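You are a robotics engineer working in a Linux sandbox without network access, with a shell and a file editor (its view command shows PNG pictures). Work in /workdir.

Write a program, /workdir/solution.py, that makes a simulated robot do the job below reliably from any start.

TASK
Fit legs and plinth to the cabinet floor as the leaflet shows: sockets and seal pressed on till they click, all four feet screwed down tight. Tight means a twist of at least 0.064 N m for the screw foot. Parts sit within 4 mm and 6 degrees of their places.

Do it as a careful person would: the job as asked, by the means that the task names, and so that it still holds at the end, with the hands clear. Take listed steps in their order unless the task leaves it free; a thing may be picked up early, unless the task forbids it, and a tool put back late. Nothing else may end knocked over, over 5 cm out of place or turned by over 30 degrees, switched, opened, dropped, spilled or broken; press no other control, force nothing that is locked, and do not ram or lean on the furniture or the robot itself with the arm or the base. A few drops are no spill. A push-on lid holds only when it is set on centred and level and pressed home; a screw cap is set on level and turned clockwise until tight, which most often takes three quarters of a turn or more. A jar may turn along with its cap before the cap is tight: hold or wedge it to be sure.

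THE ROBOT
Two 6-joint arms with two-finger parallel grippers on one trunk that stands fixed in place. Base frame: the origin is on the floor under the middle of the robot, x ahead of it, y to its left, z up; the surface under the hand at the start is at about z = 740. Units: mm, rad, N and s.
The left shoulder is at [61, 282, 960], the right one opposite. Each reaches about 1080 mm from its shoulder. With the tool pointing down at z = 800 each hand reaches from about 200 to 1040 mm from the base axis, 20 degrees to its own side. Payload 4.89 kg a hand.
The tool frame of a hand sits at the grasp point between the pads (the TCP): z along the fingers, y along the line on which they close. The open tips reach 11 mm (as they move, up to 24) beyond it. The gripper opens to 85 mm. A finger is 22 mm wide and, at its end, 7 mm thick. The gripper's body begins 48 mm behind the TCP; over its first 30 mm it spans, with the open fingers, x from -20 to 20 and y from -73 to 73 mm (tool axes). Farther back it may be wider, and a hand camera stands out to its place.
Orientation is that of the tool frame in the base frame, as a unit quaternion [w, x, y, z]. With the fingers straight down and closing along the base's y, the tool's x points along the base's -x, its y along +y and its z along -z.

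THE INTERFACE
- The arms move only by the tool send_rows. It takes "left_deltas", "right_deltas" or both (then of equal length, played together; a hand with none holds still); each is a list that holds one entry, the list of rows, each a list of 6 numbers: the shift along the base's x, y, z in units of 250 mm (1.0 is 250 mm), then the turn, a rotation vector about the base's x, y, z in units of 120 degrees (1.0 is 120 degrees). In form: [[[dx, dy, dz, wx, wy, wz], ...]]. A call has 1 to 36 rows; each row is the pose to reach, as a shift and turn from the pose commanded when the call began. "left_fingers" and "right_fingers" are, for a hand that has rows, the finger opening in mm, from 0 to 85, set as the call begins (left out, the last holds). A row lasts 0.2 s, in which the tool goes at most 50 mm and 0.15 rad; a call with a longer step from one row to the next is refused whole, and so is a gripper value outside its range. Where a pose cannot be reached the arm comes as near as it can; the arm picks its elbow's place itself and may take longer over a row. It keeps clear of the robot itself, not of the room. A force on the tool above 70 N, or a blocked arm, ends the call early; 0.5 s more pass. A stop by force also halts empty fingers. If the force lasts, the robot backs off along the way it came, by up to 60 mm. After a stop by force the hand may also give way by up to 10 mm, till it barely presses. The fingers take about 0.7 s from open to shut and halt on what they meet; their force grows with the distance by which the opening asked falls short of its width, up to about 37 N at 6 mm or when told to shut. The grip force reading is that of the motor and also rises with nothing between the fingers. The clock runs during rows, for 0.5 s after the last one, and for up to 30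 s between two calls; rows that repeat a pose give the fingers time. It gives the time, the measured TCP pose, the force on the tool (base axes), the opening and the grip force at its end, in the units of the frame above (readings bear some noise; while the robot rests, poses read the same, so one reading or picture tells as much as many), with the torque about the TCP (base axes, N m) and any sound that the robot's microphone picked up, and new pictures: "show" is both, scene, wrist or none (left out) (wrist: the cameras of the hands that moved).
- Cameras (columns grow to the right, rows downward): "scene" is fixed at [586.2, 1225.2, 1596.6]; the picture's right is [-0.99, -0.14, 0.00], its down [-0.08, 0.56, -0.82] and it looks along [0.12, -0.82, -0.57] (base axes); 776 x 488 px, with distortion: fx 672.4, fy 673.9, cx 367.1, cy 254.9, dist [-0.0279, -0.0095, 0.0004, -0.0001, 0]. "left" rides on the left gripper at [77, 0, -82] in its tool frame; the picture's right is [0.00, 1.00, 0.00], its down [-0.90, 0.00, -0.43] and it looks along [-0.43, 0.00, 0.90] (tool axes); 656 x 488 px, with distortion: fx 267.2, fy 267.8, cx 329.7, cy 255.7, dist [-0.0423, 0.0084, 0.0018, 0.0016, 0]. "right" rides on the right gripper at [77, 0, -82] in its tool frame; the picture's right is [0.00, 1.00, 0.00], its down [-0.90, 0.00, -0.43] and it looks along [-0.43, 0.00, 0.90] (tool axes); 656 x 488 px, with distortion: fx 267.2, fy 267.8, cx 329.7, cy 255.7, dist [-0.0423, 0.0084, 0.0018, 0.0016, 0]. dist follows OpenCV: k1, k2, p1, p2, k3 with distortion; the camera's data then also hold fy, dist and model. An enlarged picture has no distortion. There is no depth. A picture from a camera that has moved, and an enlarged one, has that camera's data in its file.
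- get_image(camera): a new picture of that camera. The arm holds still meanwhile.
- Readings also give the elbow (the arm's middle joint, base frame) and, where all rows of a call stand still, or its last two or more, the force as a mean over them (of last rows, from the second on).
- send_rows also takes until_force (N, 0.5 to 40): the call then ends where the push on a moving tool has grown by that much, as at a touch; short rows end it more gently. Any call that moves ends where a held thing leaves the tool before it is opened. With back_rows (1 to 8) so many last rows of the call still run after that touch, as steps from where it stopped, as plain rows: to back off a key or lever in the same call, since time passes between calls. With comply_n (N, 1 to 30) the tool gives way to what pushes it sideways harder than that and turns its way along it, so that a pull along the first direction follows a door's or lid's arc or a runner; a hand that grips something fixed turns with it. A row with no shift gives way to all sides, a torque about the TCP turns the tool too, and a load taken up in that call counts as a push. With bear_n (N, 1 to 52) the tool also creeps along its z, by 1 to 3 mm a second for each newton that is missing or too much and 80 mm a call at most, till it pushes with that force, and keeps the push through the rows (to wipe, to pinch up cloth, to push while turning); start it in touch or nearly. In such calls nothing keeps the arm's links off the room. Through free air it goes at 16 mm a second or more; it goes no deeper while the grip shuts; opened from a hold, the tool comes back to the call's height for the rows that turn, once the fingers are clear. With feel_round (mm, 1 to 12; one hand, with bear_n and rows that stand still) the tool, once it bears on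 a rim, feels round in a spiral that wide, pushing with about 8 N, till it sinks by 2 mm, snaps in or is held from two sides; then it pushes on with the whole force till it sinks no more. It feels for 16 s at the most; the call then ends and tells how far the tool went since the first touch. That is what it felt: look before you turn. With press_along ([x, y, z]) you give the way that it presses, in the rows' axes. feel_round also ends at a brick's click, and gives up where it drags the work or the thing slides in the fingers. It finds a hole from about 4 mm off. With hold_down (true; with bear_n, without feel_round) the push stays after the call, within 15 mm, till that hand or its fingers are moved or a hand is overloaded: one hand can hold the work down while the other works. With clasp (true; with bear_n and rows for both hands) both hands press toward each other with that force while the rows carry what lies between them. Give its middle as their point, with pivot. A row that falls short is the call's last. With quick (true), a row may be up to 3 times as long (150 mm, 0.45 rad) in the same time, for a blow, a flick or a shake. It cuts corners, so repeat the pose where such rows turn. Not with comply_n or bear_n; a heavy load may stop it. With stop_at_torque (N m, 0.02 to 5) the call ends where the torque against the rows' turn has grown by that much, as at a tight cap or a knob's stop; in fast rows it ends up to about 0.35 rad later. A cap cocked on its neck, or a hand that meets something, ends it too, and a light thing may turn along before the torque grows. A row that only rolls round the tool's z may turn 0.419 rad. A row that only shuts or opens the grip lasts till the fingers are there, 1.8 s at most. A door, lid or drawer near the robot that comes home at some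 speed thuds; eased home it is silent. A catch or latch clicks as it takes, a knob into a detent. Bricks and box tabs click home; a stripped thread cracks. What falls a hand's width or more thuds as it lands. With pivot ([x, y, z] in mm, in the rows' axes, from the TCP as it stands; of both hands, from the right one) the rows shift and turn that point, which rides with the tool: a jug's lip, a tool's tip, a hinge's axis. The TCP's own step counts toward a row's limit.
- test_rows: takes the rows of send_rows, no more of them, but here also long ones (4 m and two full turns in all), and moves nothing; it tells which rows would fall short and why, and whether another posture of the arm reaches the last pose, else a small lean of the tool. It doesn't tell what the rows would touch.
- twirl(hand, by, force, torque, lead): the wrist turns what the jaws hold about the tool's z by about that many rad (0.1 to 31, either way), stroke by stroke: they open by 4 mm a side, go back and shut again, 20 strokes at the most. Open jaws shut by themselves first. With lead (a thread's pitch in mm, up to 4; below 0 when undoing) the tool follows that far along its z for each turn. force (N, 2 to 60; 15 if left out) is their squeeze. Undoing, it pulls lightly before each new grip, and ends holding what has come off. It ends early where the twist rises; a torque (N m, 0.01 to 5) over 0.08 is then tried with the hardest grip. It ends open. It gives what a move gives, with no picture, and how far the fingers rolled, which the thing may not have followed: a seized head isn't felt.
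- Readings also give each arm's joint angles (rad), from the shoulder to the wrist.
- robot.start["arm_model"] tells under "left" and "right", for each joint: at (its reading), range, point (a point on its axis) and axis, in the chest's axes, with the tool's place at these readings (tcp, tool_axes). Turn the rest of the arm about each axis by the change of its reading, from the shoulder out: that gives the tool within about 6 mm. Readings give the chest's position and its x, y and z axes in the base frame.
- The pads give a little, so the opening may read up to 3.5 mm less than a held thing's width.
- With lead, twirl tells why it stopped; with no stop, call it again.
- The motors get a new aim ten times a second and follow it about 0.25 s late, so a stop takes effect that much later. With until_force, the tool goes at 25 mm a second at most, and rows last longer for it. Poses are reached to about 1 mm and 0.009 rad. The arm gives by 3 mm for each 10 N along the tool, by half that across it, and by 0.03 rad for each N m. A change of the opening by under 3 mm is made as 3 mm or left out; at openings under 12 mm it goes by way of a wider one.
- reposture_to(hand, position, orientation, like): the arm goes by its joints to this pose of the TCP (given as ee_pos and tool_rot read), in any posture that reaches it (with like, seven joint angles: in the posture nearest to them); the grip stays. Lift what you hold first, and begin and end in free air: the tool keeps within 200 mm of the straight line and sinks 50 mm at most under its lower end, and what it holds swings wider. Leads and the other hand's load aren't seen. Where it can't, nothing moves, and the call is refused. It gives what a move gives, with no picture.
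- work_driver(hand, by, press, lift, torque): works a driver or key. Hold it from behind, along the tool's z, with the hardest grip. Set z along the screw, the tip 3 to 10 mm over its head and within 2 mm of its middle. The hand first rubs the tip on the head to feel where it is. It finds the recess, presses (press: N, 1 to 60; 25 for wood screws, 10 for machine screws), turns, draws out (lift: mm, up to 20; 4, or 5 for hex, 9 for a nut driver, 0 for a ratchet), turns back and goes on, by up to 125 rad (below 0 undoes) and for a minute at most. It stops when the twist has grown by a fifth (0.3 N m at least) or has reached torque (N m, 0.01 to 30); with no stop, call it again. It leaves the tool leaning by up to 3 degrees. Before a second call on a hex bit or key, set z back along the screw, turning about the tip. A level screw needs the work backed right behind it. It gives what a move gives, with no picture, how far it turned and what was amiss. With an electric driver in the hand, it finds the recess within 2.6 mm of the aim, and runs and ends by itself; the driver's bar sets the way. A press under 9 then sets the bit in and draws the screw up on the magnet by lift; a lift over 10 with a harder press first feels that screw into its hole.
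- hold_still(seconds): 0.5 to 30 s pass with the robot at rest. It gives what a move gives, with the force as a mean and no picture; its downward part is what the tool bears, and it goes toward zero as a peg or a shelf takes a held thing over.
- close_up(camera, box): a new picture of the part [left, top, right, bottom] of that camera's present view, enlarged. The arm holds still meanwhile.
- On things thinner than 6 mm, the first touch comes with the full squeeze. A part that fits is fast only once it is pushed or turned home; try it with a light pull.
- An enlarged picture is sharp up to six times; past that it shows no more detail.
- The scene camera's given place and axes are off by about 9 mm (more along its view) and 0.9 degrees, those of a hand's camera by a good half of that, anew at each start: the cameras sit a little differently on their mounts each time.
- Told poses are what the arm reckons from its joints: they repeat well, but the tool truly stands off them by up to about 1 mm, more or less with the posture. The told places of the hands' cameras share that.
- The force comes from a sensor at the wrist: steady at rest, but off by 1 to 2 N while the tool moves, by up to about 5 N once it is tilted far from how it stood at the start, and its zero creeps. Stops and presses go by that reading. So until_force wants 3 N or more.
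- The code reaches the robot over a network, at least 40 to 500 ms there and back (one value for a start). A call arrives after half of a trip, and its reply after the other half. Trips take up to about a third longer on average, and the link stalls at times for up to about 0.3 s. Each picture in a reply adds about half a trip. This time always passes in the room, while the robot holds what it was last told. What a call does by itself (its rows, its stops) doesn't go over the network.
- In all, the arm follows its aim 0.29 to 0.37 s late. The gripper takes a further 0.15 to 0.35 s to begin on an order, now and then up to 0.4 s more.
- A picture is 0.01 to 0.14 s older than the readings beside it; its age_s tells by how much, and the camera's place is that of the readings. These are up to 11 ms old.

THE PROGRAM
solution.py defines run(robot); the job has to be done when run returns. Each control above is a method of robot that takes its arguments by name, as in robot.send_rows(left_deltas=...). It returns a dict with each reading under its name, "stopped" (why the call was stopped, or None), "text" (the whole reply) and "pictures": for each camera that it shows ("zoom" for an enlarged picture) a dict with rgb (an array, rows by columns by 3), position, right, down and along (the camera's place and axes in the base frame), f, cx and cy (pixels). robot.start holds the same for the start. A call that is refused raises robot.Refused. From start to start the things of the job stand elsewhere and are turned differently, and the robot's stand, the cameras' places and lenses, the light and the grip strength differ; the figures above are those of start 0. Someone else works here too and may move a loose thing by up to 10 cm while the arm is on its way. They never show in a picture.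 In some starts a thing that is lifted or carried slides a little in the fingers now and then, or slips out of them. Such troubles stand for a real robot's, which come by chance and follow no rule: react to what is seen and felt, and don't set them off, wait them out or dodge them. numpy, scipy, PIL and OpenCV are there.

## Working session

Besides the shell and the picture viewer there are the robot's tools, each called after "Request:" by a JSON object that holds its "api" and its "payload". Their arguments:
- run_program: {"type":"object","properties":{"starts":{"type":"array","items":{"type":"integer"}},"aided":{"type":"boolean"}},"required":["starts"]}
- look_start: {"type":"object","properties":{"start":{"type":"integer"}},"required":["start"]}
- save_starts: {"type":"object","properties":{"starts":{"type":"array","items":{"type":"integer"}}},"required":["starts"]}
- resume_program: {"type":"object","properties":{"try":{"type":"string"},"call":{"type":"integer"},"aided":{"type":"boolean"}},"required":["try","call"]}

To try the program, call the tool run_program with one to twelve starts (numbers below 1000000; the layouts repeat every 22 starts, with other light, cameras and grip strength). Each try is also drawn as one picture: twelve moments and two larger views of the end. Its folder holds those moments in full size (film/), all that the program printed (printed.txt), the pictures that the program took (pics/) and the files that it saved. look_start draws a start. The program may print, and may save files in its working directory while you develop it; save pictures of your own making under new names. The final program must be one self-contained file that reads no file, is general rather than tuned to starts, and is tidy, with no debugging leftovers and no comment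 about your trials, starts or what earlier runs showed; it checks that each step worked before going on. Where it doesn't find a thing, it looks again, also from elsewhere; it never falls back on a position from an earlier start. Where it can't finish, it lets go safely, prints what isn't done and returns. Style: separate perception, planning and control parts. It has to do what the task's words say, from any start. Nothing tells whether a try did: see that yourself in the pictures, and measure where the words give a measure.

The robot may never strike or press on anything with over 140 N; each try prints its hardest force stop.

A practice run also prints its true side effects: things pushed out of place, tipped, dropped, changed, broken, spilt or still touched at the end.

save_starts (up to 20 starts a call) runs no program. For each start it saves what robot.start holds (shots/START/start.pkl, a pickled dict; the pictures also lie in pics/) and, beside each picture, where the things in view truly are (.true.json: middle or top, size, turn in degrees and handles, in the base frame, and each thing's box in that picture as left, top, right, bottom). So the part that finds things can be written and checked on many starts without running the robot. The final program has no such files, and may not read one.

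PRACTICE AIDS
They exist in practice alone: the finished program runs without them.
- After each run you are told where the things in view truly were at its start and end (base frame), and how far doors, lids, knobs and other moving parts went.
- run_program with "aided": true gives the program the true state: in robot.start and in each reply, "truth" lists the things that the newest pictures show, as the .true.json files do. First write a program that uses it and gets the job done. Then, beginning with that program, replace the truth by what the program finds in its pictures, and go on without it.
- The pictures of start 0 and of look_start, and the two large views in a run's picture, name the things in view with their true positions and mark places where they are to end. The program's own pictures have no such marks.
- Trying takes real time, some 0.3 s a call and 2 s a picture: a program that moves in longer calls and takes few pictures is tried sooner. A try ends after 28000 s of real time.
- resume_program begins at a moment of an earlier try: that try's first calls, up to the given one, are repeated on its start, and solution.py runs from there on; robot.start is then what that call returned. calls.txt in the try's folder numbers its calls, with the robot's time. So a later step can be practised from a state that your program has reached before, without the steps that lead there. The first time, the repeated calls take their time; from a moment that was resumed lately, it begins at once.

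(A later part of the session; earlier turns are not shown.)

```bash
cd /workdir && cat src/b_perception.py
```

```text
# ======================================================================================
# Perception
# ======================================================================================

def camera_pose(picture):
    pose = shift(*picture["position"])
    axes = np.array([picture["right"], picture["down"], picture["along"]]).T
    pose[:3, :3] = Rotation.from_matrix(axes).as_matrix()
    return pose


class View:
    """A picture freed of distortion, with its camera's place and what blocks its sight."""

    def __init__(self, picture, correction=np.eye(4), blockers=Solids()):
        self.f, self.centre = picture["f"], np.array([picture["cx"], picture["cy"]])
        self.rgb = np.ascontiguousarray(picture["rgb"])
        self.size = np.array(self.rgb.shape[1::-1])
        self.told, self.blockers = camera_pose(picture), blockers
        self.pose = self.told @ correction
        if "dist" in picture:
            (cx, cy), f = self.centre, self.f
            given, wanted = (np.array([[f, 0, cx], [0, fy, cy], [0, 0, 1.0]])
                             for fy in (picture.get("fy", f), f))
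            maps = cv2.initUndistortRectifyMap(given, np.array(picture["dist"], float), None,
                                               wanted, tuple(self.size), cv2.CV_32FC1)
            self.rgb = cv2.remap(self.rgb, *maps, cv2.INTER_CUBIC, borderMode=cv2.BORDER_REPLICATE)

    @property
    def eye(self):
        return self.pose[:3, 3]

    def project(self, points):
        """Pixel places and depths of points."""
        local = (points - self.eye) @ self.pose[:3, :3]
        depth = local[..., 2]
        return local[..., :2] * (self.f / np.maximum(depth, 2.0))[..., None] + self.centre, depth

    def on_plane(self, pixels, plane):
        """Where the rays through pixels meet the xy plane of a pose, in that pose's frame."""
        camera = inv(plane) @ self.pose
        rays = np.c_[(pixels - self.centre) / self.f, np.ones(len(pixels))] @ camera[:3, :3].T
        return camera[:3, 3] - rays * (camera[2, 3] / rays[:, 2:])

    def frames(self, pixels, depth, margin=0.0):
        return ((pixels > margin) & (pixels < self.size - 1 - margin)).all(-1) & (depth > 20)

    def silhouette(self, solids):
        mask = np.zeros(self.rgb.shape[:2], np.uint8)
        for corners in solids.corners():
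            pixels, depth = self.project(corners)
            if depth.min() > 0:
                outline = cv2.convexHull(np.rint(pixels.clip(-9e3, 9e3) * 8).astype(np.int32))
                cv2.fillConvexPoly(mask, outline, 1, shift=3)
        return mask > 0

    def blind(self):
        return self.silhouette(self.blockers.grown(1.5))

    def slopes(self):
        """The structure tensor of the picture, with colour counting more than brightness."""
        root = np.sqrt(self.rgb.astype(np.float32) + 4)
        mixed = cv2.GaussianBlur(2 * root - 1.2 * root.mean(2, keepdims=True), (0, 0), 0.7)
        dx, dy = (cv2.Scharr(mixed, -1, *order, scale=1 / 32) for order in ((1, 0), (0, 1)))
        return np.dstack([(dx * dx - dy * dy).mean(2), 2 * (dx * dy).mean(2)])

    def edges_across(self, pixels, normals, reach):
        """Offsets (px) and strengths (0 to 1) of the best edges along each normal."""
        offsets = np.arange(-reach - 1, reach + 2)
        places = (pixels[:, None] + offsets[:, None] * normals[:, None]).astype(np.float32)
        tensor = cv2.remap(self.slopes, places, None, cv2.INTER_LINEAR)
        nx, ny = normals.T[..., None]
        slope = np.sqrt(np.maximum(tensor[..., 0] * (nx * nx - ny * ny)
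                                   + tensor[..., 1] * 2 * nx * ny, 0))
        before, here, after = slope[:, :-2], slope[:, 1:-1], slope[:, 2:]
        peaks = np.where((here > before) & (here >= after), here, 0)
        fine = offsets[1:-1] + (before - after) / np.minimum(2 * (before + after - 2 * here), -1e-6)
        best = np.argsort(-peaks / (1 + np.abs(offsets[1:-1]) / reach), axis=1)[:, :4]
        fine, peaks = (np.take_along_axis(values, best, 1) for values in (fine, peaks))
        return np.where(peaks > 0, fine, 0), peaks ** 2 / (peaks ** 2 + 0.2 ** 2)

    def read(self, image, points):
        """The values of a per-pixel image at points, and which of the points are in sight."""
        matrix = inv(self.pose)[:3].astype(np.float32)
        x, y, z = matrix[:, :3] @ points.T.astype(np.float32) + matrix[:, 3:]
        scale = np.float32(self.f) / np.maximum(z, 2)
        (cx, cy), (width, height) = (self.centre + 0.5).tolist(), self.size.tolist()
        column, row = (x * scale + cx).astype(np.int32), (y * scale + cy).astype(np.int32)
        sight = (column > 0) & (column < width) & (row > 0) & (row < height) & (z > 20)
        index = np.where(sight, row * width + column, 0)
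        return image.reshape(-1, *image.shape[2:])[index], sight & ~self.blind.ravel()[index]


def find_floor(views, height):
    """The rough pose of the cabinet floor: a white panel with a yellow stripe along one side."""
    step = 5.0
    xs, ys = np.arange(350, 1250, step), np.arange(-700, 700, step)
    points = grid(xs, ys, [height])
    white, yellow, seen = np.zeros((3, len(points)), np.float32)
    for view in views:
        colour, sight = view.read(view.rgb, points)
        red, green, blue = colour.T + 1.0
        bright = green > 0.7 * np.percentile(green[sight], 98) if sight.any() else sight
        white += sight * np.where(bright & (blue > 0.82 * red), 1.0, -1.0)
        yellow += sight & bright & (green > 0.8 * red) & (blue < 0.7 * green)
        seen += sight
    white, yellow = ((m / np.maximum(seen, 1)).reshape(len(xs), -1) for m in (white, yellow))
    span = np.arange(-225, 226, step)
    best = -np.inf, None
    for angle in range(0, 360, 5):
        x, y, _ = apply(turn("z", -angle), grid(span, span, [0.0])).T.reshape(3, len(span), -1)
        beyond = np.maximum(abs(x) - 130, abs(y) - 150)
        stripe = (beyond < 0) & (abs(x - np.mean(STRIPE)) < 12)
        panel, rim = (beyond < 0) & ~stripe, (beyond > 5) & (beyond < 30)
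        score = (cv2.filter2D(white, -1, panel / panel.sum() - 0.5 * rim / rim.sum())
                 + cv2.filter2D(yellow, -1, stripe / stripe.sum()))
        i, j = np.unravel_index(score.argmax(), score.shape)
        if score[i, j] > best[0]:
            best = score[i, j], shift(xs[i], ys[j], height) @ turn("z", angle)
    return best[1] if best[0] > 0.8 else None


def dark_spots(view):
    """Centres of the small dark spots on bright ground in a picture."""
    grey = cv2.cvtColor(view.rgb, cv2.COLOR_RGB2GRAY).astype(np.float32) + 1
    ground = cv2.morphologyEx(grey, cv2.MORPH_CLOSE,
                              cv2.getStructuringElement(cv2.MORPH_ELLIPSE, (25, 25)))
    shade = grey / ground
    _, _, stats, _ = cv2.connectedComponentsWithStats((shade < 0.7).astype(np.uint8))
    spots = []
    for x, y, width, height, area in stats[1:]:
        patch = np.s_[y - 2:y + height + 2, x - 2:x + width + 2]
        if (10 < area < 400 and area > 0.5 * width * height and min(x, y) >= 2
                and not view.blind[patch].any()):
            row, column = ndimage.center_of_mass(np.clip((0.92 - shade[patch]) / 0.4, 0, 1))
            spots.append((x - 2 + column, y - 2 + row))
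    return np.reshape(spots, (-1, 2))


def match_holes(view, floor):
    """The floor's holes that a picture shows: their places on the floor and in the picture."""
    spots = dark_spots(view)
    places = view.on_plane(spots, floor)
    near = (np.abs(places[:, :2]) < (150, 190)).all(1)
    spots, places = spots[near], places[near]
    best = np.empty((0, 3)), np.empty((0, 2))
    for angle, place, hole in itertools.product((0, -7, 7, -14, 14), places, HOLES):
        if norm(place - hole) < 60:
            holes = apply(turn("z", angle), HOLES - hole) + place
            gaps = norm(places[None] - holes[:, None], axis=2)
            found = gaps.min(1) < 13
            if found.sum() > max(len(best[0]), 4):
                best = HOLES[found], spots[gaps.argmin(1)[found]]
    return best


def calibrate(views, floor):
    """How a hand's camera truly sits and where the floor lies, from pictures of its holes."""
    matches = [(view, *match_holes(view, floor)) for view in views]
    matches = [match for match in matches if len(match[1])]
    if len(matches) < 3:
        return None

    def unpack(x):
        return (shift(*x[:3]) @ spin(x[3:6] / 1e3),
                floor @ shift(*x[6:9]) @ spin([0, 0, x[9] / 1e3]))

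    def errors(x):
        correction, pose = unpack(x)
        found = [x[:6] / (50, 50, 50, 100, 100, 100)]
        for view, holes, spots in matches:
            view.pose = view.told @ correction
            found.append((view.project(apply(pose, holes))[0] - spots).ravel())
        return np.concatenate(found)

    rough = optimize.least_squares(errors, np.zeros(10), loss="soft_l1")
    fine = optimize.least_squares(errors, rough.x, loss="cauchy", f_scale=0.4)
    return unpack(fine.x) if np.median(np.abs(errors(fine.x))) < 0.5 else None


@dataclass
class Fit:
    """A pose found in pictures; quality is the share of the expected edges that show there."""
    pose: np.ndarray
    quality: float
    samples: int

    @property
    def merit(self):
        """Grows with each edge sample that shows, and falls with each that does not."""
        return (self.quality - 0.25) * self.samples


def edge_evidence(shape, pose, view, others, reach):
    """For each edge sample in sight: its pixel shift per twist, and the edges found near it."""
    outline = shape.outline(apply(inv(pose), view.eye[None])[0])
    points, ways = apply(pose, outline[:, :3]), outline[:, 3:] @ pose[:3, :3].T
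    pixels, depth = view.project(points)
    keep = view.frames(pixels, depth, 4)
    if keep.any():
        hiders = shape.solids.grown(-0.7).moved(pose) + view.blockers + others
        keep[keep] = ~hiders.hide(points[keep], view.eye)
    across = np.cross(points - view.eye, ways)
    keep &= norm(across, axis=1) > 0.25 * norm(points - view.eye, axis=1)
    if not keep.any():
        return None
    points, pixels, depth, across = points[keep], pixels[keep], depth[keep], across[keep]
    normals = (across @ view.pose[:3, :3])[:, :2]
    length = norm(normals, axis=1, keepdims=True)
    gain = across / length * (view.f / depth[:, None])
    jacobian = np.c_[gain, np.cross(points - apply(pose, shape.middle[None]), gain)]
    span = max(3, int(reach * view.f / depth.mean() + 1))
    return jacobian, *view.edges_across(pixels, normals / length, span)


def fit_edges(shape, guess, views, others=Solids(), reaches=(5, 3, 1.5), slack=(10, 0.3)):
    """Draw a shape's edges onto those of the pictures.

    The reaches (mm) are how far each round searches. The slack is how far the guess may be off,
    in mm and rad, as one pair or for each of the six freedoms in the base axes.
    """
    stiffness = np.diag(1 / np.repeat(slack, 6 // len(slack)) ** 2)
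    pose, moved = guess, np.zeros(6)
    for reach in reaches:
        found = [edge_evidence(shape, pose, view, others, reach) for view in views]
        found = [evidence for evidence in found if evidence]
        if not found:
            return Fit(guess, 0.0, 0)
        jacobian, offsets, strengths = map(np.concatenate, zip(*found))
        scale = norm(jacobian[:, :3], axis=1, keepdims=True)
        twist = np.zeros(6)
        for share in (0.6, 0.5, 0.4, 0.3, 0.25, 0.2, 0.2, 0.2):
            spread = np.maximum(share * reach * scale, 0.6)
            errors = offsets - (jacobian @ twist)[:, None]
            belief = strengths * np.exp(-0.5 * (errors / spread) ** 2)
            weights = belief / (belief.sum(1, keepdims=True) + 0.25) / spread ** 2 / 8
            twist = np.linalg.solve((jacobian.T * weights.sum(1)) @ jacobian + stiffness,
                                    jacobian.T @ (weights * offsets).sum(1) - stiffness @ moved)
        moved += twist
        pose = nudge(pose, twist, apply(pose, shape.middle[None])[0])
    errors = (offsets - (jacobian @ twist)[:, None]) / np.maximum(0.6 * scale, 0.8)
    return Fit(pose, (strengths * np.exp(-0.5 * errors ** 2)).max(1).mean(), len(offsets))


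def ramp(values, low, high):
    return np.clip((values - low) / (high - low), 0, 1)


def tray_colour(view, floor):
    """The logarithm of the wooden tray's colour in a picture, or None if too little shows."""
    places = grid(np.arange(-160, 161, 10), np.r_[-440:-170:10, 180:441:10], [TRAY_Z])
    colours, sight = view.read(view.rgb, apply(floor, places))
    colours = np.log(colours[sight] + 6.0)
    if len(colours) < 40:
        return None
    warmth = colours[:, 0] - colours[:, 2]
    return np.median(colours[warmth >= np.percentile(warmth, 25)], axis=0)


def add_tones(view, tray):
    """Give a view maps of how surely each pixel shows wood, red, blue or white.

    Colours are taken relative to the tray's, which cancels the camera's cast and exposure.
    """
    colour = np.log(cv2.GaussianBlur(view.rgb.astype(np.float32), (0, 0), 0.7) + 6) - tray
    r, g, b = np.moveaxis(colour.astype(np.float32), 2, 0)
    red = ramp(r - 2 * g + b, 0.2, 0.45)
    wood = ramp(r - b, -0.37, -0.25) * (1 - red) * ramp(g, -1.3, -0.9)
    view.tones = {"red": red, "wood": wood, "blue": ramp(r - b, -0.52, -0.64),
                  "white": ramp(g, 0.5, 0.75) * (1 - wood), "pale": ramp(g, 0.1, 0.5) * (1 - wood)}


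def find_leaflet(views, floor):
    """The pose of the leaflet, which leans on its stand beyond the floor's stripe."""
    slope = turn("y", -60)
    rim = square_edge(0, 297, -210, 210, 0, 45)
    inner, outer = (apply(slope, rim[:, :3] + by * np.cross(rim[:, 3:], UP)) for by in (-9, 9))
    best = floor @ shift(250, 0, BENCH_Z + 5)
    for moves in (grid(np.arange(-110, 111, 12), np.arange(-380, 381, 12), np.arange(-28, 29, 4)),
                  grid(np.arange(-12, 13, 3), np.arange(-12, 13, 3), np.arange(-4, 5, 1))):
        turns = {angle: turn("z", angle) for angle in set(moves[:, 2])}
        poses = np.array([turns[angle] for angle in moves[:, 2]])
        poses[:, :2, 3] = moves[:, :2]
        poses = best @ poses
        total, count = np.zeros((2, len(poses)))
        for view in views:
            (a, sight_a), (b, sight_b) = (
                view.read(view.tones["pale"], apply(poses, ring).reshape(-1, 3))
                for ring in (inner, outer))
            total += ((a - b) * sight_a * sight_b).reshape(len(poses), -1).sum(1)
            count += (sight_a & sight_b).reshape(len(poses), -1).sum(1)
        best = poses[np.argmax(total / (count + 100))]
    fit = fit_edges(LEAFLET, best, views, reaches=(8, 4, 2), slack=(20, 20, 1, 0.01, 0.01, 0.1))
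    return fit.pose if fit.quality > 0.3 else None


def emptiness(view, tone, floor, known):
    """Per pixel: how surely no thing of this tone lies along its ray, and how much that tells."""
    tones = view.tones
    bare = np.maximum(tones["wood"], tones["white"])
    empty = {"grey": bare, "red": 1 - tones["red"], "white": 1 - tones["white"],
             "blue": np.maximum(bare, 0.6 * (1 - tones["blue"]))}[tone]
    coarse = grid(*(np.arange(0, size, 4) + 1.5 for size in view.size))
    ground = view.on_plane(coarse, floor @ shift(z=BENCH_Z))
    ahead = view.project(apply(floor @ shift(z=BENCH_Z), ground))[1] > 0
    bench = ahead & (BENCH.distance(ground + UP * BENCH_Z) < 0.1)
    bench = cv2.resize(bench.reshape(-1, len(range(0, view.size[1], 4))).T.astype(np.uint8),
                       tuple(view.size), interpolation=cv2.INTER_NEAREST)
    telling = (bench > 0) & ~view.silhouette(known) | (tone in ("red", "blue"))
    return np.dstack([empty, np.maximum(empty, telling)])


class Hull:
    """The room that things of one tone may fill, carved out of a block by many pictures."""

    STEP = 4.0

    def __init__(self, tone, views, floor, region, known):
        low, high = region
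        self.frame = floor @ shift(*low)
        axes = [np.arange(0, size, self.STEP, np.float32) for size in np.subtract(high, low)]
        points = apply(self.frame.astype(np.float32), grid(*axes))
        fill, cells = np.zeros(len(points), np.float32), np.arange(len(points))
        votes = np.zeros((len(points), 2), np.float32)
        for number, view in enumerate(views):
            vote, sight = view.read(emptiness(view, tone, floor, known), points)
            away = points - view.eye.astype(np.float32)
            votes += vote * (sight * ramp(np.einsum("ij,ij->i", away, away), 64e4, 16e4))[:, None]
            if number % 2:
                left = np.flatnonzero(votes[:, 0] < 1.2 + 0.45 * votes[:, 1])
                points, cells, votes = points[left], cells[left], votes[left]
        share = ramp((votes[:, 0] + 0.8) / (votes[:, 1] + 1.4), 0.5, 0.22)
        solids = known + (BENCH + TRAY).moved(floor)
        for part in np.array_split(np.flatnonzero(share), len(share) // 50000 + 1):
            fill[cells[part]] = share[part] * (solids.distance(points[part]) > 1.5)
        self.fill = fill.reshape([len(axis) for axis in axes])

    def at(self, points):
        cells = apply(inv(self.frame), points) / self.STEP
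        return ndimage.map_coordinates(self.fill, np.moveaxis(cells, -1, 0), order=1)

    def proposals(self, shape, count):
        """Poses in which a shape fills the hull well, a few at each of the best places."""
        turns, inside, shell = template(shape)
        margin = int(shape.radius / self.STEP) + 6
        fill = np.pad(np.uint8(self.fill * 255), margin)
        strides, flat = np.array(fill.strides, np.int32), fill.ravel()
        inside, shell = (np.rint(p / self.STEP).astype(np.int32) @ strides for p in (inside, shell))

        def scores(cell, which=slice(None)):
            index = np.int32((cell + margin) @ strides)
            return (flat[index + inside[which]].mean(1) - 0.7 * flat[index + shell[which]].mean(1))

        thick = ndimage.uniform_filter(self.fill, 5 if shape.tone == "grey" else 7)[::2, ::2, ::2]
        cells = 2 * np.argwhere(thick > (0.55 if shape.tone == "grey" else 0.07))
        rough = np.array([scores(cell, slice(None, None, 1 + len(turns) // 300)).max()
                          for cell in cells])
        found = []
        while len(cells) and len(found) < count and rough.max() > 30:
            around = cells[rough.argmax()] + grid(*[(-1, 0, 1)] * 3)
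            fine = np.array([scores(cell) for cell in around])
            poses = []
            for k in np.argsort(-fine.max(0))[:60]:
                pose = self.frame @ shift(*around[fine[:, k].argmax()] * self.STEP) @ turns[k]
                if len(poses) < 3 and all(shape.differs(pose, other)[1] > 28 for other in poses):
                    poses.append(pose)
            found.append(poses)
            far = norm(cells - around[13], axis=1) * self.STEP > 24
            cells, rough = cells[far], rough[far]
        return [pose for poses in found for pose in poses]

    def long_proposals(self, shape):
        """Poses that lay a long shape along the main axes of each large lump of the hull."""
        labels, count = ndimage.label(self.fill > 0.5, np.ones((3, 3, 3)))
        sizes = np.bincount(labels.ravel())[1:]
        poses = []
        for label in 1 + np.argsort(-sizes)[:3]:
            points = apply(self.frame, np.argwhere(labels == label) * self.STEP)
            if len(points) < 150:
                break
            _, axes = np.linalg.eigh(np.cov(points.T))
            frame = np.eye(4)
            level = np.cross(UP, axes[:, 2]) / norm(np.cross(UP, axes[:, 2]))
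            frame[:3, :3] = np.array([axes[:, 2], level, np.cross(axes[:, 2], level)]).T
            local = points @ frame[:3, :3]
            frame[:3, 3] = frame[:3, :3] @ np.percentile(local, (2, 98), axis=0).mean(0)
            poses += [frame @ turn("z", end) @ turn("x", roll) @ shift(*-shape.middle)
                      for end in (0, 180)[:2 // shape.folds] for roll in range(0, 360, 90)]
        return poses


@functools.lru_cache(maxsize=None)
def template(shape):
    """Turns of a shape about its centre, with points inside it and just around it for each."""
    step = 12 if shape is TUBE else 18
    rolls = [0] if shape.round else np.arange(0, 360 / shape.folds, step)
    turns = np.array([
        turn("z", bearing) @ turn("y", tilt) @ turn("z", roll - bearing)
        for tilt in np.linspace(0, 180, 2 * round(90 / step) + 1)
        for bearing in np.linspace(0, 360, max(1, round(360 * np.sin(np.radians(tilt)) / step)),
                                   endpoint=False)
        for roll in rolls])
    points = shape.middle + np.random.default_rng(0).uniform(-1, 1, (40000, 3)) * (shape.radius + 9)
    depth = np.maximum(shape.solids.distance(points), -shape.bore.distance(points))
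    inside, shell = points[(depth < -1) & (depth > -7)], points[(depth > 4) & (depth < 9)]
    turns = turns @ shift(*-points[depth < 0].mean(0))
    return turns, apply(turns, inside[:70]), apply(turns, shell[:70])


def best_views(views, point, count=8):
    """The views that show a point largest."""
    seeing = [view for view in views if view.read(view.blind, point[None])[1][0]]
    return sorted(seeing, key=lambda view: norm(view.eye - point) / view.f)[:count]


def polish(shape, guess, views, others):
    """The best fit among a guess and the turned poses that it is easily taken for."""
    fit = fit_edges(shape, guess, views, others)
    rivals = [fit_edges(shape, fit.pose @ twist, views, others) for twist in shape.lookalikes]
    return max([fit] + rivals, key=lambda rival: rival.merit)


def find_things(wanted, views, floor, region, known):
    """Find things in a region of the floor's frame; wanted tells how many of each shape."""
    found = []
    for tone in ("blue", "white", "red", "grey"):
        shapes = [shape for shape in wanted if shape.tone == tone and wanted[shape]]
        if not shapes:
            continue
        pale = FLOOR.solids.grown(12).moved(floor) + box(-130, 130, -150, 150, 0, 120).moved(floor)
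        hull = Hull(tone, views, floor, region, known + pale if tone == "white" else known)
        fixed = (BENCH + TRAY + FIXTURES + FLOOR.solids).grown(-1).moved(floor)
        fits = []
        for shape in shapes:
            long = shape.radius > 100
            for guess in hull.long_proposals(shape) if long else hull.proposals(shape, 6 + 3 * wanted[shape]):
                middle = shape.centre(guess)
                fit = fit_edges(shape, guess, best_views(views, middle),
                                (known + fixed).near(middle, shape.radius + 60),
                                (12, 8, 5, 3, 1.5) if long else (7, 5, 3, 1.5))
                fit.inside = hull.at(apply(fit.pose, shape.skin * 0.8 + 0.2 * shape.middle)).mean()
                fits.append((shape, fit))
        DEBUG.extend(fits)
        for shape, fit in sorted(fits, key=lambda pair: -pair[1].merit):
            taken = joined(other.solids.moved(best.pose) for other, best in found)
            skin = apply(fit.pose, shape.skin)
            clash = (taken.distance(skin) < 0) | ((known + fixed).distance(skin) < -3)
            if (fit.quality > 0.3 and clash.mean() < 0.08
                    and sum(other is shape for other, _ in found) < wanted[shape]):
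                middle = shape.centre(fit.pose)
                found.append((shape, polish(shape, fit.pose, best_views(views, middle),
                                            (known + fixed).near(middle, shape.radius + 60))))
        known += joined(shape.solids.moved(fit.pose) for shape, fit in found if shape in shapes)
    return found
DEBUG=[]
```

```bash
cd /workdir && cat src/c_planning.py src/d_control.py && cat dev/build.py dev/rec.py dev/data.py dev/test_find.py dev/job_survey.py
```

```text
# ======================================================================================
# Planning
# ======================================================================================

class Load:
    """What moves with a hand: the hand itself and maybe a thing that it holds."""

    def __init__(self, gap, shape=None, grasp=None):
        self.points = hand_skin(round(gap))
        if shape:
            self.points = np.r_[self.points, apply(inv(grasp), shape.skin)]
        self.middle = (self.points.min(0) + self.points.max(0)) / 2
        self.radius = norm(self.points - self.middle, axis=1).max()

    def clearance(self, pose, obstacles):
        near = obstacles.near(apply(pose, self.middle[None])[0], self.radius + 30)
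        return near.distance(apply(pose, self.points)).min()


def arm_clearance(kinematics, joints, obstacles):
    centres, radii = kinematics.balls(joints)
    return (obstacles.distance(centres) - radii).min()


def vantage(mount, target, bearing, slant, distance):
    """The tool pose from which its camera sees a target above the fingers.

    The camera looks toward the bearing, slanted from straight down by that many degrees.
    """
    tool = turn("z", bearing) @ turn("y", 17 - slant) @ FINGERS_DOWN
    sight = (turn("z", bearing) @ turn("y", -slant))[:3, :3] @ -UP
    tool[:3, 3] = target - distance * sight - tool[:3, :3] @ mount[:3, 3]
    return tool


def joint_path(kinematics, corners):
    """Joint angles and tool poses, one row apart, along straight moves of the joints."""
    steps = []
    for a, b in zip(corners, corners[1:]):
        shares = np.linspace(0, 1, 25)
        poses = [kinematics.chain(a + share * (b - a))[0] for share in shares]
        rows = [max(norm(q[:3, 3] - p[:3, 3]) / 42, norm(turn_between(p, q)) / 0.135, 1e-6)
                for p, q in zip(poses, poses[1:])]
        done = np.r_[0, np.cumsum(rows)]
        steps += [a + share * (b - a) for share in np.interp(spaced(0, done[-1], 1), done, shares)]
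    return [(joints, kinematics.chain(joints)[0]) for joints in steps]


def raised(kinematics, pose, height):
    """Joint angles for the pose lifted to a height, drawn in as far as the arm's reach needs."""
    inward = (kinematics.base - pose[:3, 3]) * (1, 1, 0)
    for back in range(0, 200, 15):
        lifted = shift(*(back * inward / norm(inward) + (height - pose[2, 3]) * UP)) @ pose
        joints, room = kinematics.solve(lifted)
        if room > 2:
            return joints
    return None


def plan_path(kinematics, start, goal, load, obstacles):
    """Tool poses from the present joint angles to a goal, as low as the obstacles allow."""
    end, room = kinematics.solve(goal)
    if room < 0:
        return None
    first = kinematics.chain(start)[0]
    ends = [(pose[:3, 3], min(load.clearance(pose, obstacles), 16) - 2) for pose in (first, goal)]

    def clear(joints, pose):
        margin = min(16, *(room + 0.15 * norm(pose[:3, 3] - at) for at, room in ends))
        return (load.clearance(pose, obstacles) > margin
                and arm_clearance(kinematics, joints, obstacles) > 0)

    top = max(first[2, 3], goal[2, 3])
    routes = [[]] + [[raised(kinematics, pose, top + rise) for pose in (first, goal)]
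                     for rise in (0, 30, 60, 100, 150, 210, 280)]
    for vias in routes:
        if all(via is not None for via in vias):
            steps = joint_path(kinematics, [start, *vias, end])
            if all(clear(*step) for step in steps[1:]):
                return [pose for _, pose in steps[1:-1]] + [goal]
    return None


# ======================================================================================
# Control
# ======================================================================================

class Trouble(Exception):
    """A step did not work out as planned."""


class Arm:
    """One arm with its gripper and its camera."""

    def __init__(self, robot, side):
        self.robot, self.side = robot, side
        self.kinematics = Kinematics(robot.start, side)
        self.note(robot.start)
        self.sample = View(robot.start["pictures"][side])
        self.mount = inv(self.pose) @ self.sample.told
        self.correction = np.eye(4)
        self.load = Load(WIDE_OPEN)

    def note(self, reply):
        """Take over the readings of a reply."""
        side, self.reply = self.side, reply
        self.pose = shift(*reply[side + "_ee_pos"])
        self.pose[:3, :3] = Rotation.from_quat(np.roll(reply[side + "_tool_rot"], -1)).as_matrix()
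        self.joints = np.array(reply[side + "_joint angles"])[Kinematics.FREE]
        self.gap = reply[side + "_finger_gap"]
        self.force = np.array(reply.get(side + "_mean force", reply[side + "_force"]))

    def solids(self):
        _, corners = self.kinematics.chain(self.joints)
        return (hand_solids(round(self.gap)).moved(self.pose)
                + joined(rod_between(a, b, 65).grown(10) for a, b in zip(corners, corners[1:])))

    def view(self, picture):
        hand = (finger_solids(round(self.gap)) + PALM).moved(self.pose)
        return View(picture, self.correction, hand)

    def look(self):
        return self.view(self.robot.get_image(camera=self.side)["pictures"][self.side])

    def zoom(self, points):
        """An enlarged picture that frames these points."""
        self.sample.pose = self.pose @ self.mount @ self.correction
        size = self.sample.size
        pixels = self.sample.project(points)[0].clip(0, size)
        half = np.clip(((np.ptp(pixels, axis=0) + 16) / size).max(), 1 / 6, 0.98) * size / 2
        middle = np.clip((pixels.min(0) + pixels.max(0)) / 2, half, size - half)
        frame = [int(value) for value in (*(middle - half), *(middle + half))]
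        return self.view(self.robot.close_up(camera=self.side, box=frame)["pictures"]["zoom"])

    def play(self, poses, fingers=None, **options):
        """Send the tool through poses, one to a row; tell whether it got to the last."""
        if fingers is not None:
            options[self.side + "_fingers"] = float(np.clip(fingers, 0, WIDE_OPEN))
        while poses:
            batch, poses = poses[:34], poses[34:]
            batch = self.bridged(batch)
            rows = [np.r_[(pose[:3, 3] - self.pose[:3, 3]) / 250,
                          turn_between(self.pose, pose) / np.radians(120)].tolist()
                    for pose in batch]
            self.note(self.robot.send_rows(**{self.side + "_deltas": [rows]}, **options))
            if self.reply["stopped"] or "out of reach" in self.reply["text"]:
                return False
        return True

    def bridged(self, poses):
        """The poses, cut short before they turn half round and led in if the first is far."""
        return self.line(poses[0], 48, 0.145) + poses[1:]

    def line(self, goal, step, angle=0.12):
        rows = max(norm(goal[:3, 3] - self.pose[:3, 3]) / step,
                   norm(turn_between(self.pose, goal)) / angle, 1e-6)
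        return [blend(self.pose, goal, share) for share in spaced(0, 1, 1 / rows)[1:]]

    def travel(self, goal, obstacles):
        path = plan_path(self.kinematics, self.joints, goal, self.load, obstacles)
        if path is None:
            raise Trouble(f"no free way for the {self.side} arm")
        legs = [[]]
        origin = self.pose
        for pose in path + [goal]:
            if norm(turn_between(origin, pose)) > 2.9:
                origin = legs[-1][-1]
                legs.append([])
            legs[-1].append(pose)
        for leg in legs:
            if not self.play(leg):
                raise Trouble(f"the {self.side} arm was stopped on its way")
"""python3 dev/build.py [job file] : dev build with recorder;  python3 dev/build.py final : clean build"""
import sys,glob
parts=sorted(glob.glob('/workdir/src/*.py'))
extra=sys.argv[1:]
s=''.join(open(p).read() for p in parts)
open('/workdir/dev/lib.py','w').write(s)
if extra!=['final']:
    s+=''.join(open(p).read() for p in extra)+open('/workdir/dev/rec.py').read()
open('/workdir/solution.py','w').write(s)
compile(s,'solution.py','exec'); print(len(s.splitlines()),'lines')


import pickle as _pickle, time as _time, traceback as _traceback


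class _Recorder:
    """Dev only: logs every call and reply (without pixels) for offline replay."""

    def __init__(self, robot):
        self._robot, self.start, self.Refused = robot, robot.start, robot.Refused
        self.log = [("start", {}, self._strip(robot.start))]
        self.real = 0.0

    @staticmethod
    def _strip(reply):
        out = dict(reply)
        out["pictures"] = {k: {a: b for a, b in v.items() if a != "rgb"}
                           for k, v in reply.get("pictures", {}).items()}
        return out

    def __getattr__(self, name):
        def call(**kw):
            t = _time.time()
            try:
                reply = getattr(self._robot, name)(**kw)
            except self.Refused as e:
                self.log.append((name, kw, {"refused": str(e)}))
                raise
            self.real += _time.time() - t
            self.log.append((name, kw, self._strip(reply)))
            return reply
        return call


_plain_run = run


def run(robot):
    global REC
    REC = _Recorder(robot)
    t = _time.time()
    try:
        _plain_run(REC)
    except Exception:
        print(_traceback.format_exc())
    finally:
        clock = [r["clock"] for _, _, r in REC.log if "clock" in r][-1]
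        pics = sum(len(r.get("pictures", {})) for _, _, r in REC.log)
        print(f"[dev] real {_time.time() - t:.0f} s (robot {REC.real:.0f}, cpu {_time.process_time():.0f}), "
              f"sim {clock:.0f} s, calls {len(REC.log) - 1}, pictures {pics}")
        _pickle.dump(REC.log, open("log.pkl", "wb"))
import sys,pickle,glob,json,time,os
sys.path.insert(0,'/workdir/dev')
from lib import *
import lib
from sheet import sheet
np.set_printoptions(precision=2,suppress=True,linewidth=170)
class Refused(Exception): pass
@functools.lru_cache(None)
def files(run):
    log=pickle.load(open(run+'/log.pkl','rb')); out={}
    fs={k:sorted(glob.glob(f'{run}/pics/*_{k}.png'),key=lambda f:int(os.path.basename(f).split('_')[0])) for k in('left','right','scene','zoom')}
    for n,(_,_,r) in enumerate(log):
        for k in r.get('pictures',{}):
            out[n,k]=fs[k].pop(0) if fs[k] else None
    return out
def with_pixels(run,n,reply):
    r=dict(reply); r['pictures']={k:dict(v,rgb=cv2.imread(files(run)[n,k])[:,:,::-1].copy()) for k,v in reply.get('pictures',{}).items()}
    return r
class Replay:
    Refused=Refused
    def __init__(s,run,strict=True):
        s.run=run; s.log=pickle.load(open(run+'/log.pkl','rb')); s.n=0; s.start=with_pixels(run,0,s.log[0][2]); s.strict=strict
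    def __getattr__(s,name):
        def call(**kw):
            s.n+=1
            if s.n>=len(s.log): raise SystemExit('end of log')
            nm,k,r=s.log[s.n]
            if nm!=name: raise SystemExit(f'diverged at {s.n}: {name} vs {nm}')
            if 'refused' in r: raise Refused(r['refused'])
            return with_pixels(s.run,s.n,r)
        return call
def load(run,upto=10**9):
    """views of a survey run, calibrated"""
    R=Replay(run); arms={s:Arm(R,s) for s in('left','right')}; views=[]; truth={}
    for n,(name,kw,r) in enumerate(R.log[:upto]):
        if 'left_ee_pos' in r:
            for a in arms.values(): a.note(r)
        for t in r.get('truth',[]):
            if not any(u['name']==t['name'] and norm(np.subtract(u['centre'],t['centre']))<5 for u in truth.values()): truth[len(truth)]=t
        if name in('get_image','close_up') and kw['camera']!='scene':
            a=arms[kw['camera']]; p=with_pixels(run,n,r)['pictures']; v=a.view(next(iter(p.values()))); v.side=a.side; v.n=n; v.zoomed=name=='close_up'; v.tool=a.pose; v.gap=a.gap; views.append(v)
    start=[arms[s].sample for s in arms]
    fresh=[Arm(R,s) for s in arms]
    floor=find_floor([a.view(R.start['pictures'][a.side]) for a in fresh]+[View(R.start['pictures']['scene'])],770.)
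    floors=[]
    for s in('right','left'):
        mine=[v for v in views if v.side==s]
        res=calibrate([v for v in mine if not v.zoomed][:9],floor)
        if res is None: print('no calibration',run,s); continue
        arms[s].correction,floor=res; floors.append(floor)
        for v in mine: v.pose=v.told@res[0]
    return views,blend(floors[0],floors[-1],0.5),list(truth.values()),R
def tru(run):
    n=int(run.split('start')[-1])%22; seen={}
    for f in glob.glob(f'/workdir/shots/{n}/pics/*.true.json'):
        for t in json.load(open(f))['things']: seen[(t['name'],tuple(t['centre']))]=t
    return list(seen.values())
def draw(view,shape,pose,im,col=(0,255,0),s=1):
    e=shape.outline(apply(inv(pose),view.eye[None])[0]); P=apply(pose,e[:,:3])
    vis=~shape.solids.grown(-0.7).moved(pose).hide(P,view.eye)
    uv,d=view.project(P[vis])
    for u in uv[d>20]: cv2.circle(im,tuple(np.rint(((u+.5)*s-.5)*16).clip(-1e6,1e6).astype(int)),8,col,-1,cv2.LINE_AA,4)
def bgr(v,s=1,gamma=0.75):
    im=(255*(v.rgb[:,:,::-1]/255.)**gamma).astype(np.uint8)
    return cv2.resize(im,None,fx=s,fy=s,interpolation=cv2.INTER_CUBIC) if s!=1 else np.ascontiguousarray(im)
KIND={'leg socket':SOCKET,'leg tube':TUBE,'plinth clip':CLIP,'screw foot':FOOT,'plinth board':BOARD,'plinth seal':SEAL}
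def truth_pose(t):
    sh=KIND[t['name']]
    if t['tilt']>0: return None
    yaw=t['yaw']+(90 if sh is CLIP else 0)+(180 if sh is BOARD else 0)
    return shift(*t['centre'])@turn('z',yaw)@shift(*-sh.middle)
def crop(view,shape,pose,size=300,col=(0,255,0),extra=()):
    c,d=view.project(apply(pose,shape.middle[None])); r=shape.radius*view.f/d[0]*1.15; s=size/2/r
    M=np.array([[s,0,size/2-s*c[0,0]],[0,s,size/2-s*c[0,1]]])
    im=cv2.warpAffine(bgr(view),M,(size,size),flags=cv2.INTER_CUBIC)
    for sh,ps,cl in [(shape,pose,col)]+list(extra):
        if cl is None: continue
        e=sh.outline(apply(inv(ps),view.eye[None])[0]); P=apply(ps,e[:,:3])
        vis=~(sh.solids.grown(-0.7).moved(ps)+view.blockers).hide(P,view.eye)
        for u in view.project(P[vis])[0]@M[:,:2].T+M[:,2]: cv2.circle(im,tuple(np.rint(u*16).clip(-1e6,1e6).astype(int)),10,cl,-1,cv2.LINE_AA,4)
    return im
def toned(views,floor):
    out=[]
    for v in views:
        if v.zoomed: continue
        t=tray_colour(v,floor)
        if t is not None: add_tones(v,t); out.append(v)
    return out
CORR0={'left':np.array([-2.79,1.32,-0.46,8.57,-0.64,2.18]),'right':np.array([2.59,0.58,-2.65,8.2,-3.24,1.99])}
OFF0={'left':np.array([0.58,-0.52,-0.78]),'right':np.array([0.41,-0.94,-0.37])}
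def view0(run,n,side):
    f=glob.glob(f'/workdir/runs/{run}_start0/pics/{n:03d}_*.png')[0]; d=json.load(open(f[:-4]+'.json')); d['rgb']=cv2.imread(f)[:,:,::-1].copy()
    c=CORR0[side]; v=View(d,shift(*c[:3])@spin(c[3:]/1e3)); v.pose=shift(*-OFF0[side])@v.pose; return v
import sys; sys.path.insert(0,'/workdir/dev')
from data import *
WANT={SOCKET:4,TUBE:4,CLIP:2,FOOT:4,BOARD:1,SEAL:1}
for run in sys.argv[1:]:
    views,floor,truth,R=load(run); truth=tru(run); vs=toned(views,floor); t0=time.time()
    L=find_leaflet(vs,floor); lib.DEBUG.clear()
    found=find_things(WANT,vs,floor,((-215,-600,-30),(330,600,110)),LEAFLET.solids.moved(L))
    out=[]; bad=[]; used=set()
    for t in truth:
        if t['name'] not in KIND: continue
        sh=KIND[t['name']]; c=[(norm(sh.centre(f.pose)-t['centre']),i) for i,(s,f) in enumerate(found) if s is sh]
        d,i=min(c,default=(999,-1))
        if d>4: bad.append(f"MISS {t['name']} {t['centre']} t{t['tilt']} d{d:.0f}"); continue
        f=found[i][1]; used.add(i); p=truth_pose(t); e=abs(lean(f.pose)-t['tilt']) if p is None else min(np.degrees(norm(turn_between(p@w,f.pose))) for w in sh.twins()) if sh is not FOOT else lean(f.pose)
        out.append(f"{sh.name.split()[1][:2]}{f.quality*100:.0f}"+(f"(e{e:.0f})" if e>4 else ''))
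    wrong=[(f.quality,s.name.split()[1],f.inside) for s,f in lib.DEBUG if not any(KIND.get(t['name']) is s and norm(s.centre(f.pose)-t['centre'])<15 for t in truth)]
    print(run[-7:],'%.0fs'%(time.time()-t0),' '.join(sorted(out)),'| wrong best',['%.2f %s %.2f'%w for w in sorted(wrong)[::-1][:2]],bad,[(s.name,s.centre(f.pose).round(),round(f.quality,2)) for i,(s,f) in enumerate(found) if i not in used],flush=True)
    pickle.dump([(s.name,f.pose) for s,f in found],open(run+'/found.pkl','wb'))


import builtins
_f = open('dev.txt', 'w')
def print(*a): builtins.print(*a, file=_f, flush=True)
def run(robot):
    arms = [Arm(robot, s) for s in ("left", "right")]
    views = [a.view(robot.start["pictures"][a.side]) for a in arms] + [View(robot.start["pictures"]["scene"])]
    floor = find_floor(views, 770.0)
    print("floor", floor[:3, 3], heading(floor))
    unknown = box(-205, 495, -600, 600, -90, 115) + box(200, 495, -600, 600, -90, 240)
    def park(a):
        return shift(480, 520 * a.kinematics.sign, 1020) @ FINGERS_DOWN
    def other(a): return arms[1 - arms.index(a)]
    def obs(a): return unknown.moved(floor) + other(a).solids()
    def see(a, target, bearing, slant, dist, zoom=None):
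        tool = vantage(a.mount, apply(floor, np.array([target], float))[0], bearing, slant, dist)
        j, room = a.kinematics.solve(tool)
        if room < 3 or a.load.clearance(tool, obs(a)) < 10 or arm_clearance(a.kinematics, j, obs(a)) < 5:
            print("  skip", a.side, target, bearing, slant, room); return None
        try:
            a.travel(tool, obs(a))
        except Trouble as e:
            print("  trouble", e, target, bearing, slant, a.reply["stopped"]); return None
        print("  at", a.side, target, bearing, slant, np.round(a.pose[:3, 3] - tool[:3, 3], 1), np.round(turn_between(tool, a.pose) * 1e3, 1), a.reply["clock"])
        return a.look() if zoom is None else a.zoom(zoom)
    for a in arms[::-1]:
        o = other(a)
        o.travel(park(o), obs(o))
        s = a.kinematics.sign
        vs = [see(a, (-20, 0, 0), -s * b, t, d) for b, t, d in ((-30, 25, 330), (0, 45, 400), (0, 10, 300), (50, 30, 340), (100, 30, 340))]
        res = calibrate([v for v in vs if v], floor)
        if res:
            a.correction, floor = res
            print("calibrated", a.side, a.correction[:3, 3].round(2), (turn_between(np.eye(4), a.correction) * 1e3).round(1), floor[:3, 3].round(2), heading(floor))
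        else:
            print("calibration failed")
        y = 330 if s > 0 else -300
        for tgt, b, t, d in (((30, y, 0), 90, 35, 400), ((30, y, 0), 45, 35, 400), ((30, y, 0), 0, 40, 420), ((-60, y, 0), 0, 5, 340), ((150, y - 120 * s, 0), 0, 28, 340),
                             ((150, y + 100 * s, 0), 0, 22, 340), ((30, y, 0), -60, 35, 400)):
            see(a, tgt, -s * b, t, d)
        import pickle as pk
        things = {}
        for _, _, r in robot.log:
            for t in r.get("truth", []): things[t["name"], tuple(np.round(np.array(t["centre"]) / 8))] = t
        mine = [t for t in things.values() if (t["centre"][1] - floor[1, 3]) * s > 0 and t["name"] not in ("plinth board", "plinth seal", "leg kit board")]
        mine.sort(key=lambda t: -(t["tilt"] if t["tilt"] != 90 else 20) - np.random.rand() * 25)
        for t in mine[:3 if s > 0 else 2]:
            c = np.array(t["centre"], float)
            for b in (-40, 40):
                see(a, apply(inv(floor), c[None])[0], b, 35, 290, c + grid(*[(-45, 45)] * 3))
```

View /workdir/start0/pics/000_scene.png

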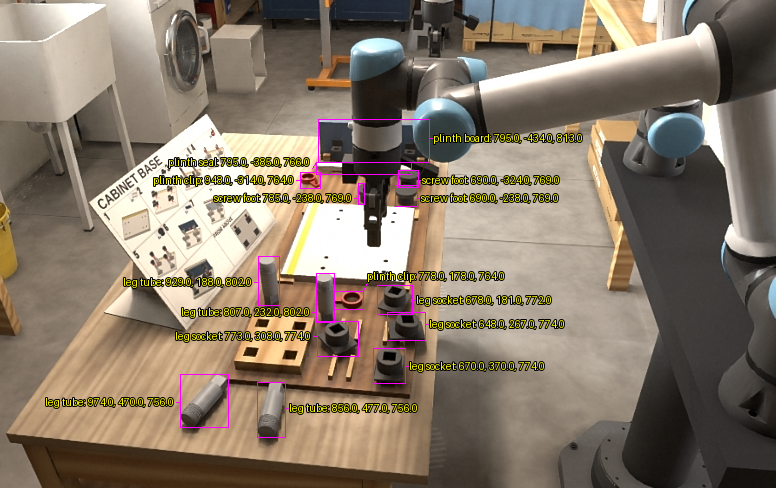

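```bash
cd /workdir && cat dev/sheet.py dev/listtruth.py; ls runs; ls runs/013_start22/pics | head -50; python3 dev/listtruth.py 0 3
```

```text
import cv2,numpy as np,sys
def sheet(fs,out,cols=3,w=656,h=490,flip=False):
    ims=[]
    for f in fs:
        im=cv2.imread(f) if isinstance(f,str) else f
        s=min(w/im.shape[1],h/im.shape[0]); im=cv2.resize(im,(min(w,int(im.shape[1]*s)),min(h,int(im.shape[0]*s))),interpolation=cv2.INTER_AREA)
        if flip: im=im[::-1,::-1].copy()
        c=np.zeros((h,w,3),np.uint8); c[:im.shape[0],:im.shape[1]]=im
        if isinstance(f,str): cv2.putText(c,'/'.join(f.split('/')[-3:])[-34:],(3,13),0,0.45,(0,255,255),1)
        ims.append(c)
    while len(ims)%cols: ims.append(np.zeros((h,w,3),np.uint8))
    cv2.imwrite(out,np.vstack([np.hstack(ims[i:i+cols]) for i in range(0,len(ims),cols)]))
if __name__=='__main__':
    cols=int(sys.argv[2]); w=int(sys.argv[3])
    sheet(sys.argv[4:],sys.argv[1],cols,w,int(w*0.746))
import json,glob,sys
for s in range(int(sys.argv[1]),int(sys.argv[2])):
    seen={}
    for f in glob.glob(f'shots/{s}/pics/*.true.json'):
        for t in json.load(open(f))['things']:
            seen[(t['name'],tuple(t['centre']))]=t
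    print('start',s)
    by={}
    for k in sorted(seen):
        t=seen[k]
        by.setdefault(t['name'],[]).append('(%d,%d,%d y%d t%d)'%(*t['centre'],t['yaw'],t['tilt']))
    for n,v in by.items(): print('  ',n,' '.join(v))
002_start1
004_start0
005_start0
006_start0
007_start0
008_start0
009_start0
010_start0
011_start0
012_start0
012_start14
012_start3
013_start22
013_start23
013_start24
013_start25
013_start26
013_start27
013_start28
013_start29
013_start30
013_start31
013_start35
013_start36
000_left.json
000_left.png
000_right.json
000_right.png
000_scene.json
000_scene.png
004_right.json
004_right.png
006_right.json
006_right.png
008_right.json
008_right.png
011_right.json
011_right.png
014_right.json
014_right.png
016_right.json
016_right.png
019_right.json
019_right.png
021_right.json
021_right.png
023_right.json
023_right.png
026_right.json
026_right.png
028_right.json
028_right.png
031_right.json
031_right.png
033_zoom.json
033_zoom.png
036_zoom.json
036_zoom.png
038_zoom.json
038_zoom.png
041_zoom.json
041_zoom.png
045_left.json
045_left.png
047_left.json
047_left.png
049_left.json
049_left.png
052_left.json
052_left.png
055_left.json
055_left.png
057_left.json
057_left.png
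start 0
   leg socket (648,267,774 y-167 t6) (670,370,774 y-90 t0) (678,181,772 y71 t0) (773,308,774 y131 t0)
   leg tube (807,232,802 y-71 t0) (856,477,756 y-177 t90) (929,188,802 y-38 t0) (974,470,756 y163 t90)
   plinth board (795,-434,813 y180 t0)
   plinth clip (778,178,764 y-90 t0) (948,-314,764 y45 t0)
   plinth seal (795,-385,766 y0 t0)
   screw foot (690,-324,769 y-90 t0) (690,-238,769 y-90 t0) (765,-324,769 y165 t0) (785,-238,769 y-90 t0)
start 1
   leg socket (670,370,774 y-90 t0) (670,470,774 y-90 t0) (778,417,774 y167 t5) (949,312,772 y-109 t0)
   leg tube (641,287,802 y-66 t0) (758,329,802 y-91 t0) (921,465,805 y-90 t0) (972,577,756 y173 t90)
   plinth board (795,-334,813 y180 t0)
   plinth clip (778,278,764 y-90 t0) (965,-184,763 y102 t21)
   plinth seal (795,-285,766 y0 t0)
   screw foot (631,-215,769 y161 t0) (690,-138,769 y-90 t0) (792,-165,769 y-92 t0) (869,-190,769 y-9 t0)
start 2
   leg socket (646,588,774 y158 t6) (670,470,774 y-90 t0) (758,556,774 y95 t0) (780,462,774 y152 t5)
   leg tube (858,354,802 y35 t0) (916,366,802 y-151 t0) (1024,411,756 y83 t90) (1030,538,756 y95 t90)
   plinth board (795,-234,813 y180 t0)
   plinth clip (682,392,764 y-82 t0) (977,-74,758 y-163 t23)
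   plinth seal (795,-185,766 y0 t0)
   screw foot (654,-36,769 y113 t0) (655,-122,769 y-34 t0) (785,-38,769 y-90 t0) (853,-122,769 y-72 t0)
```

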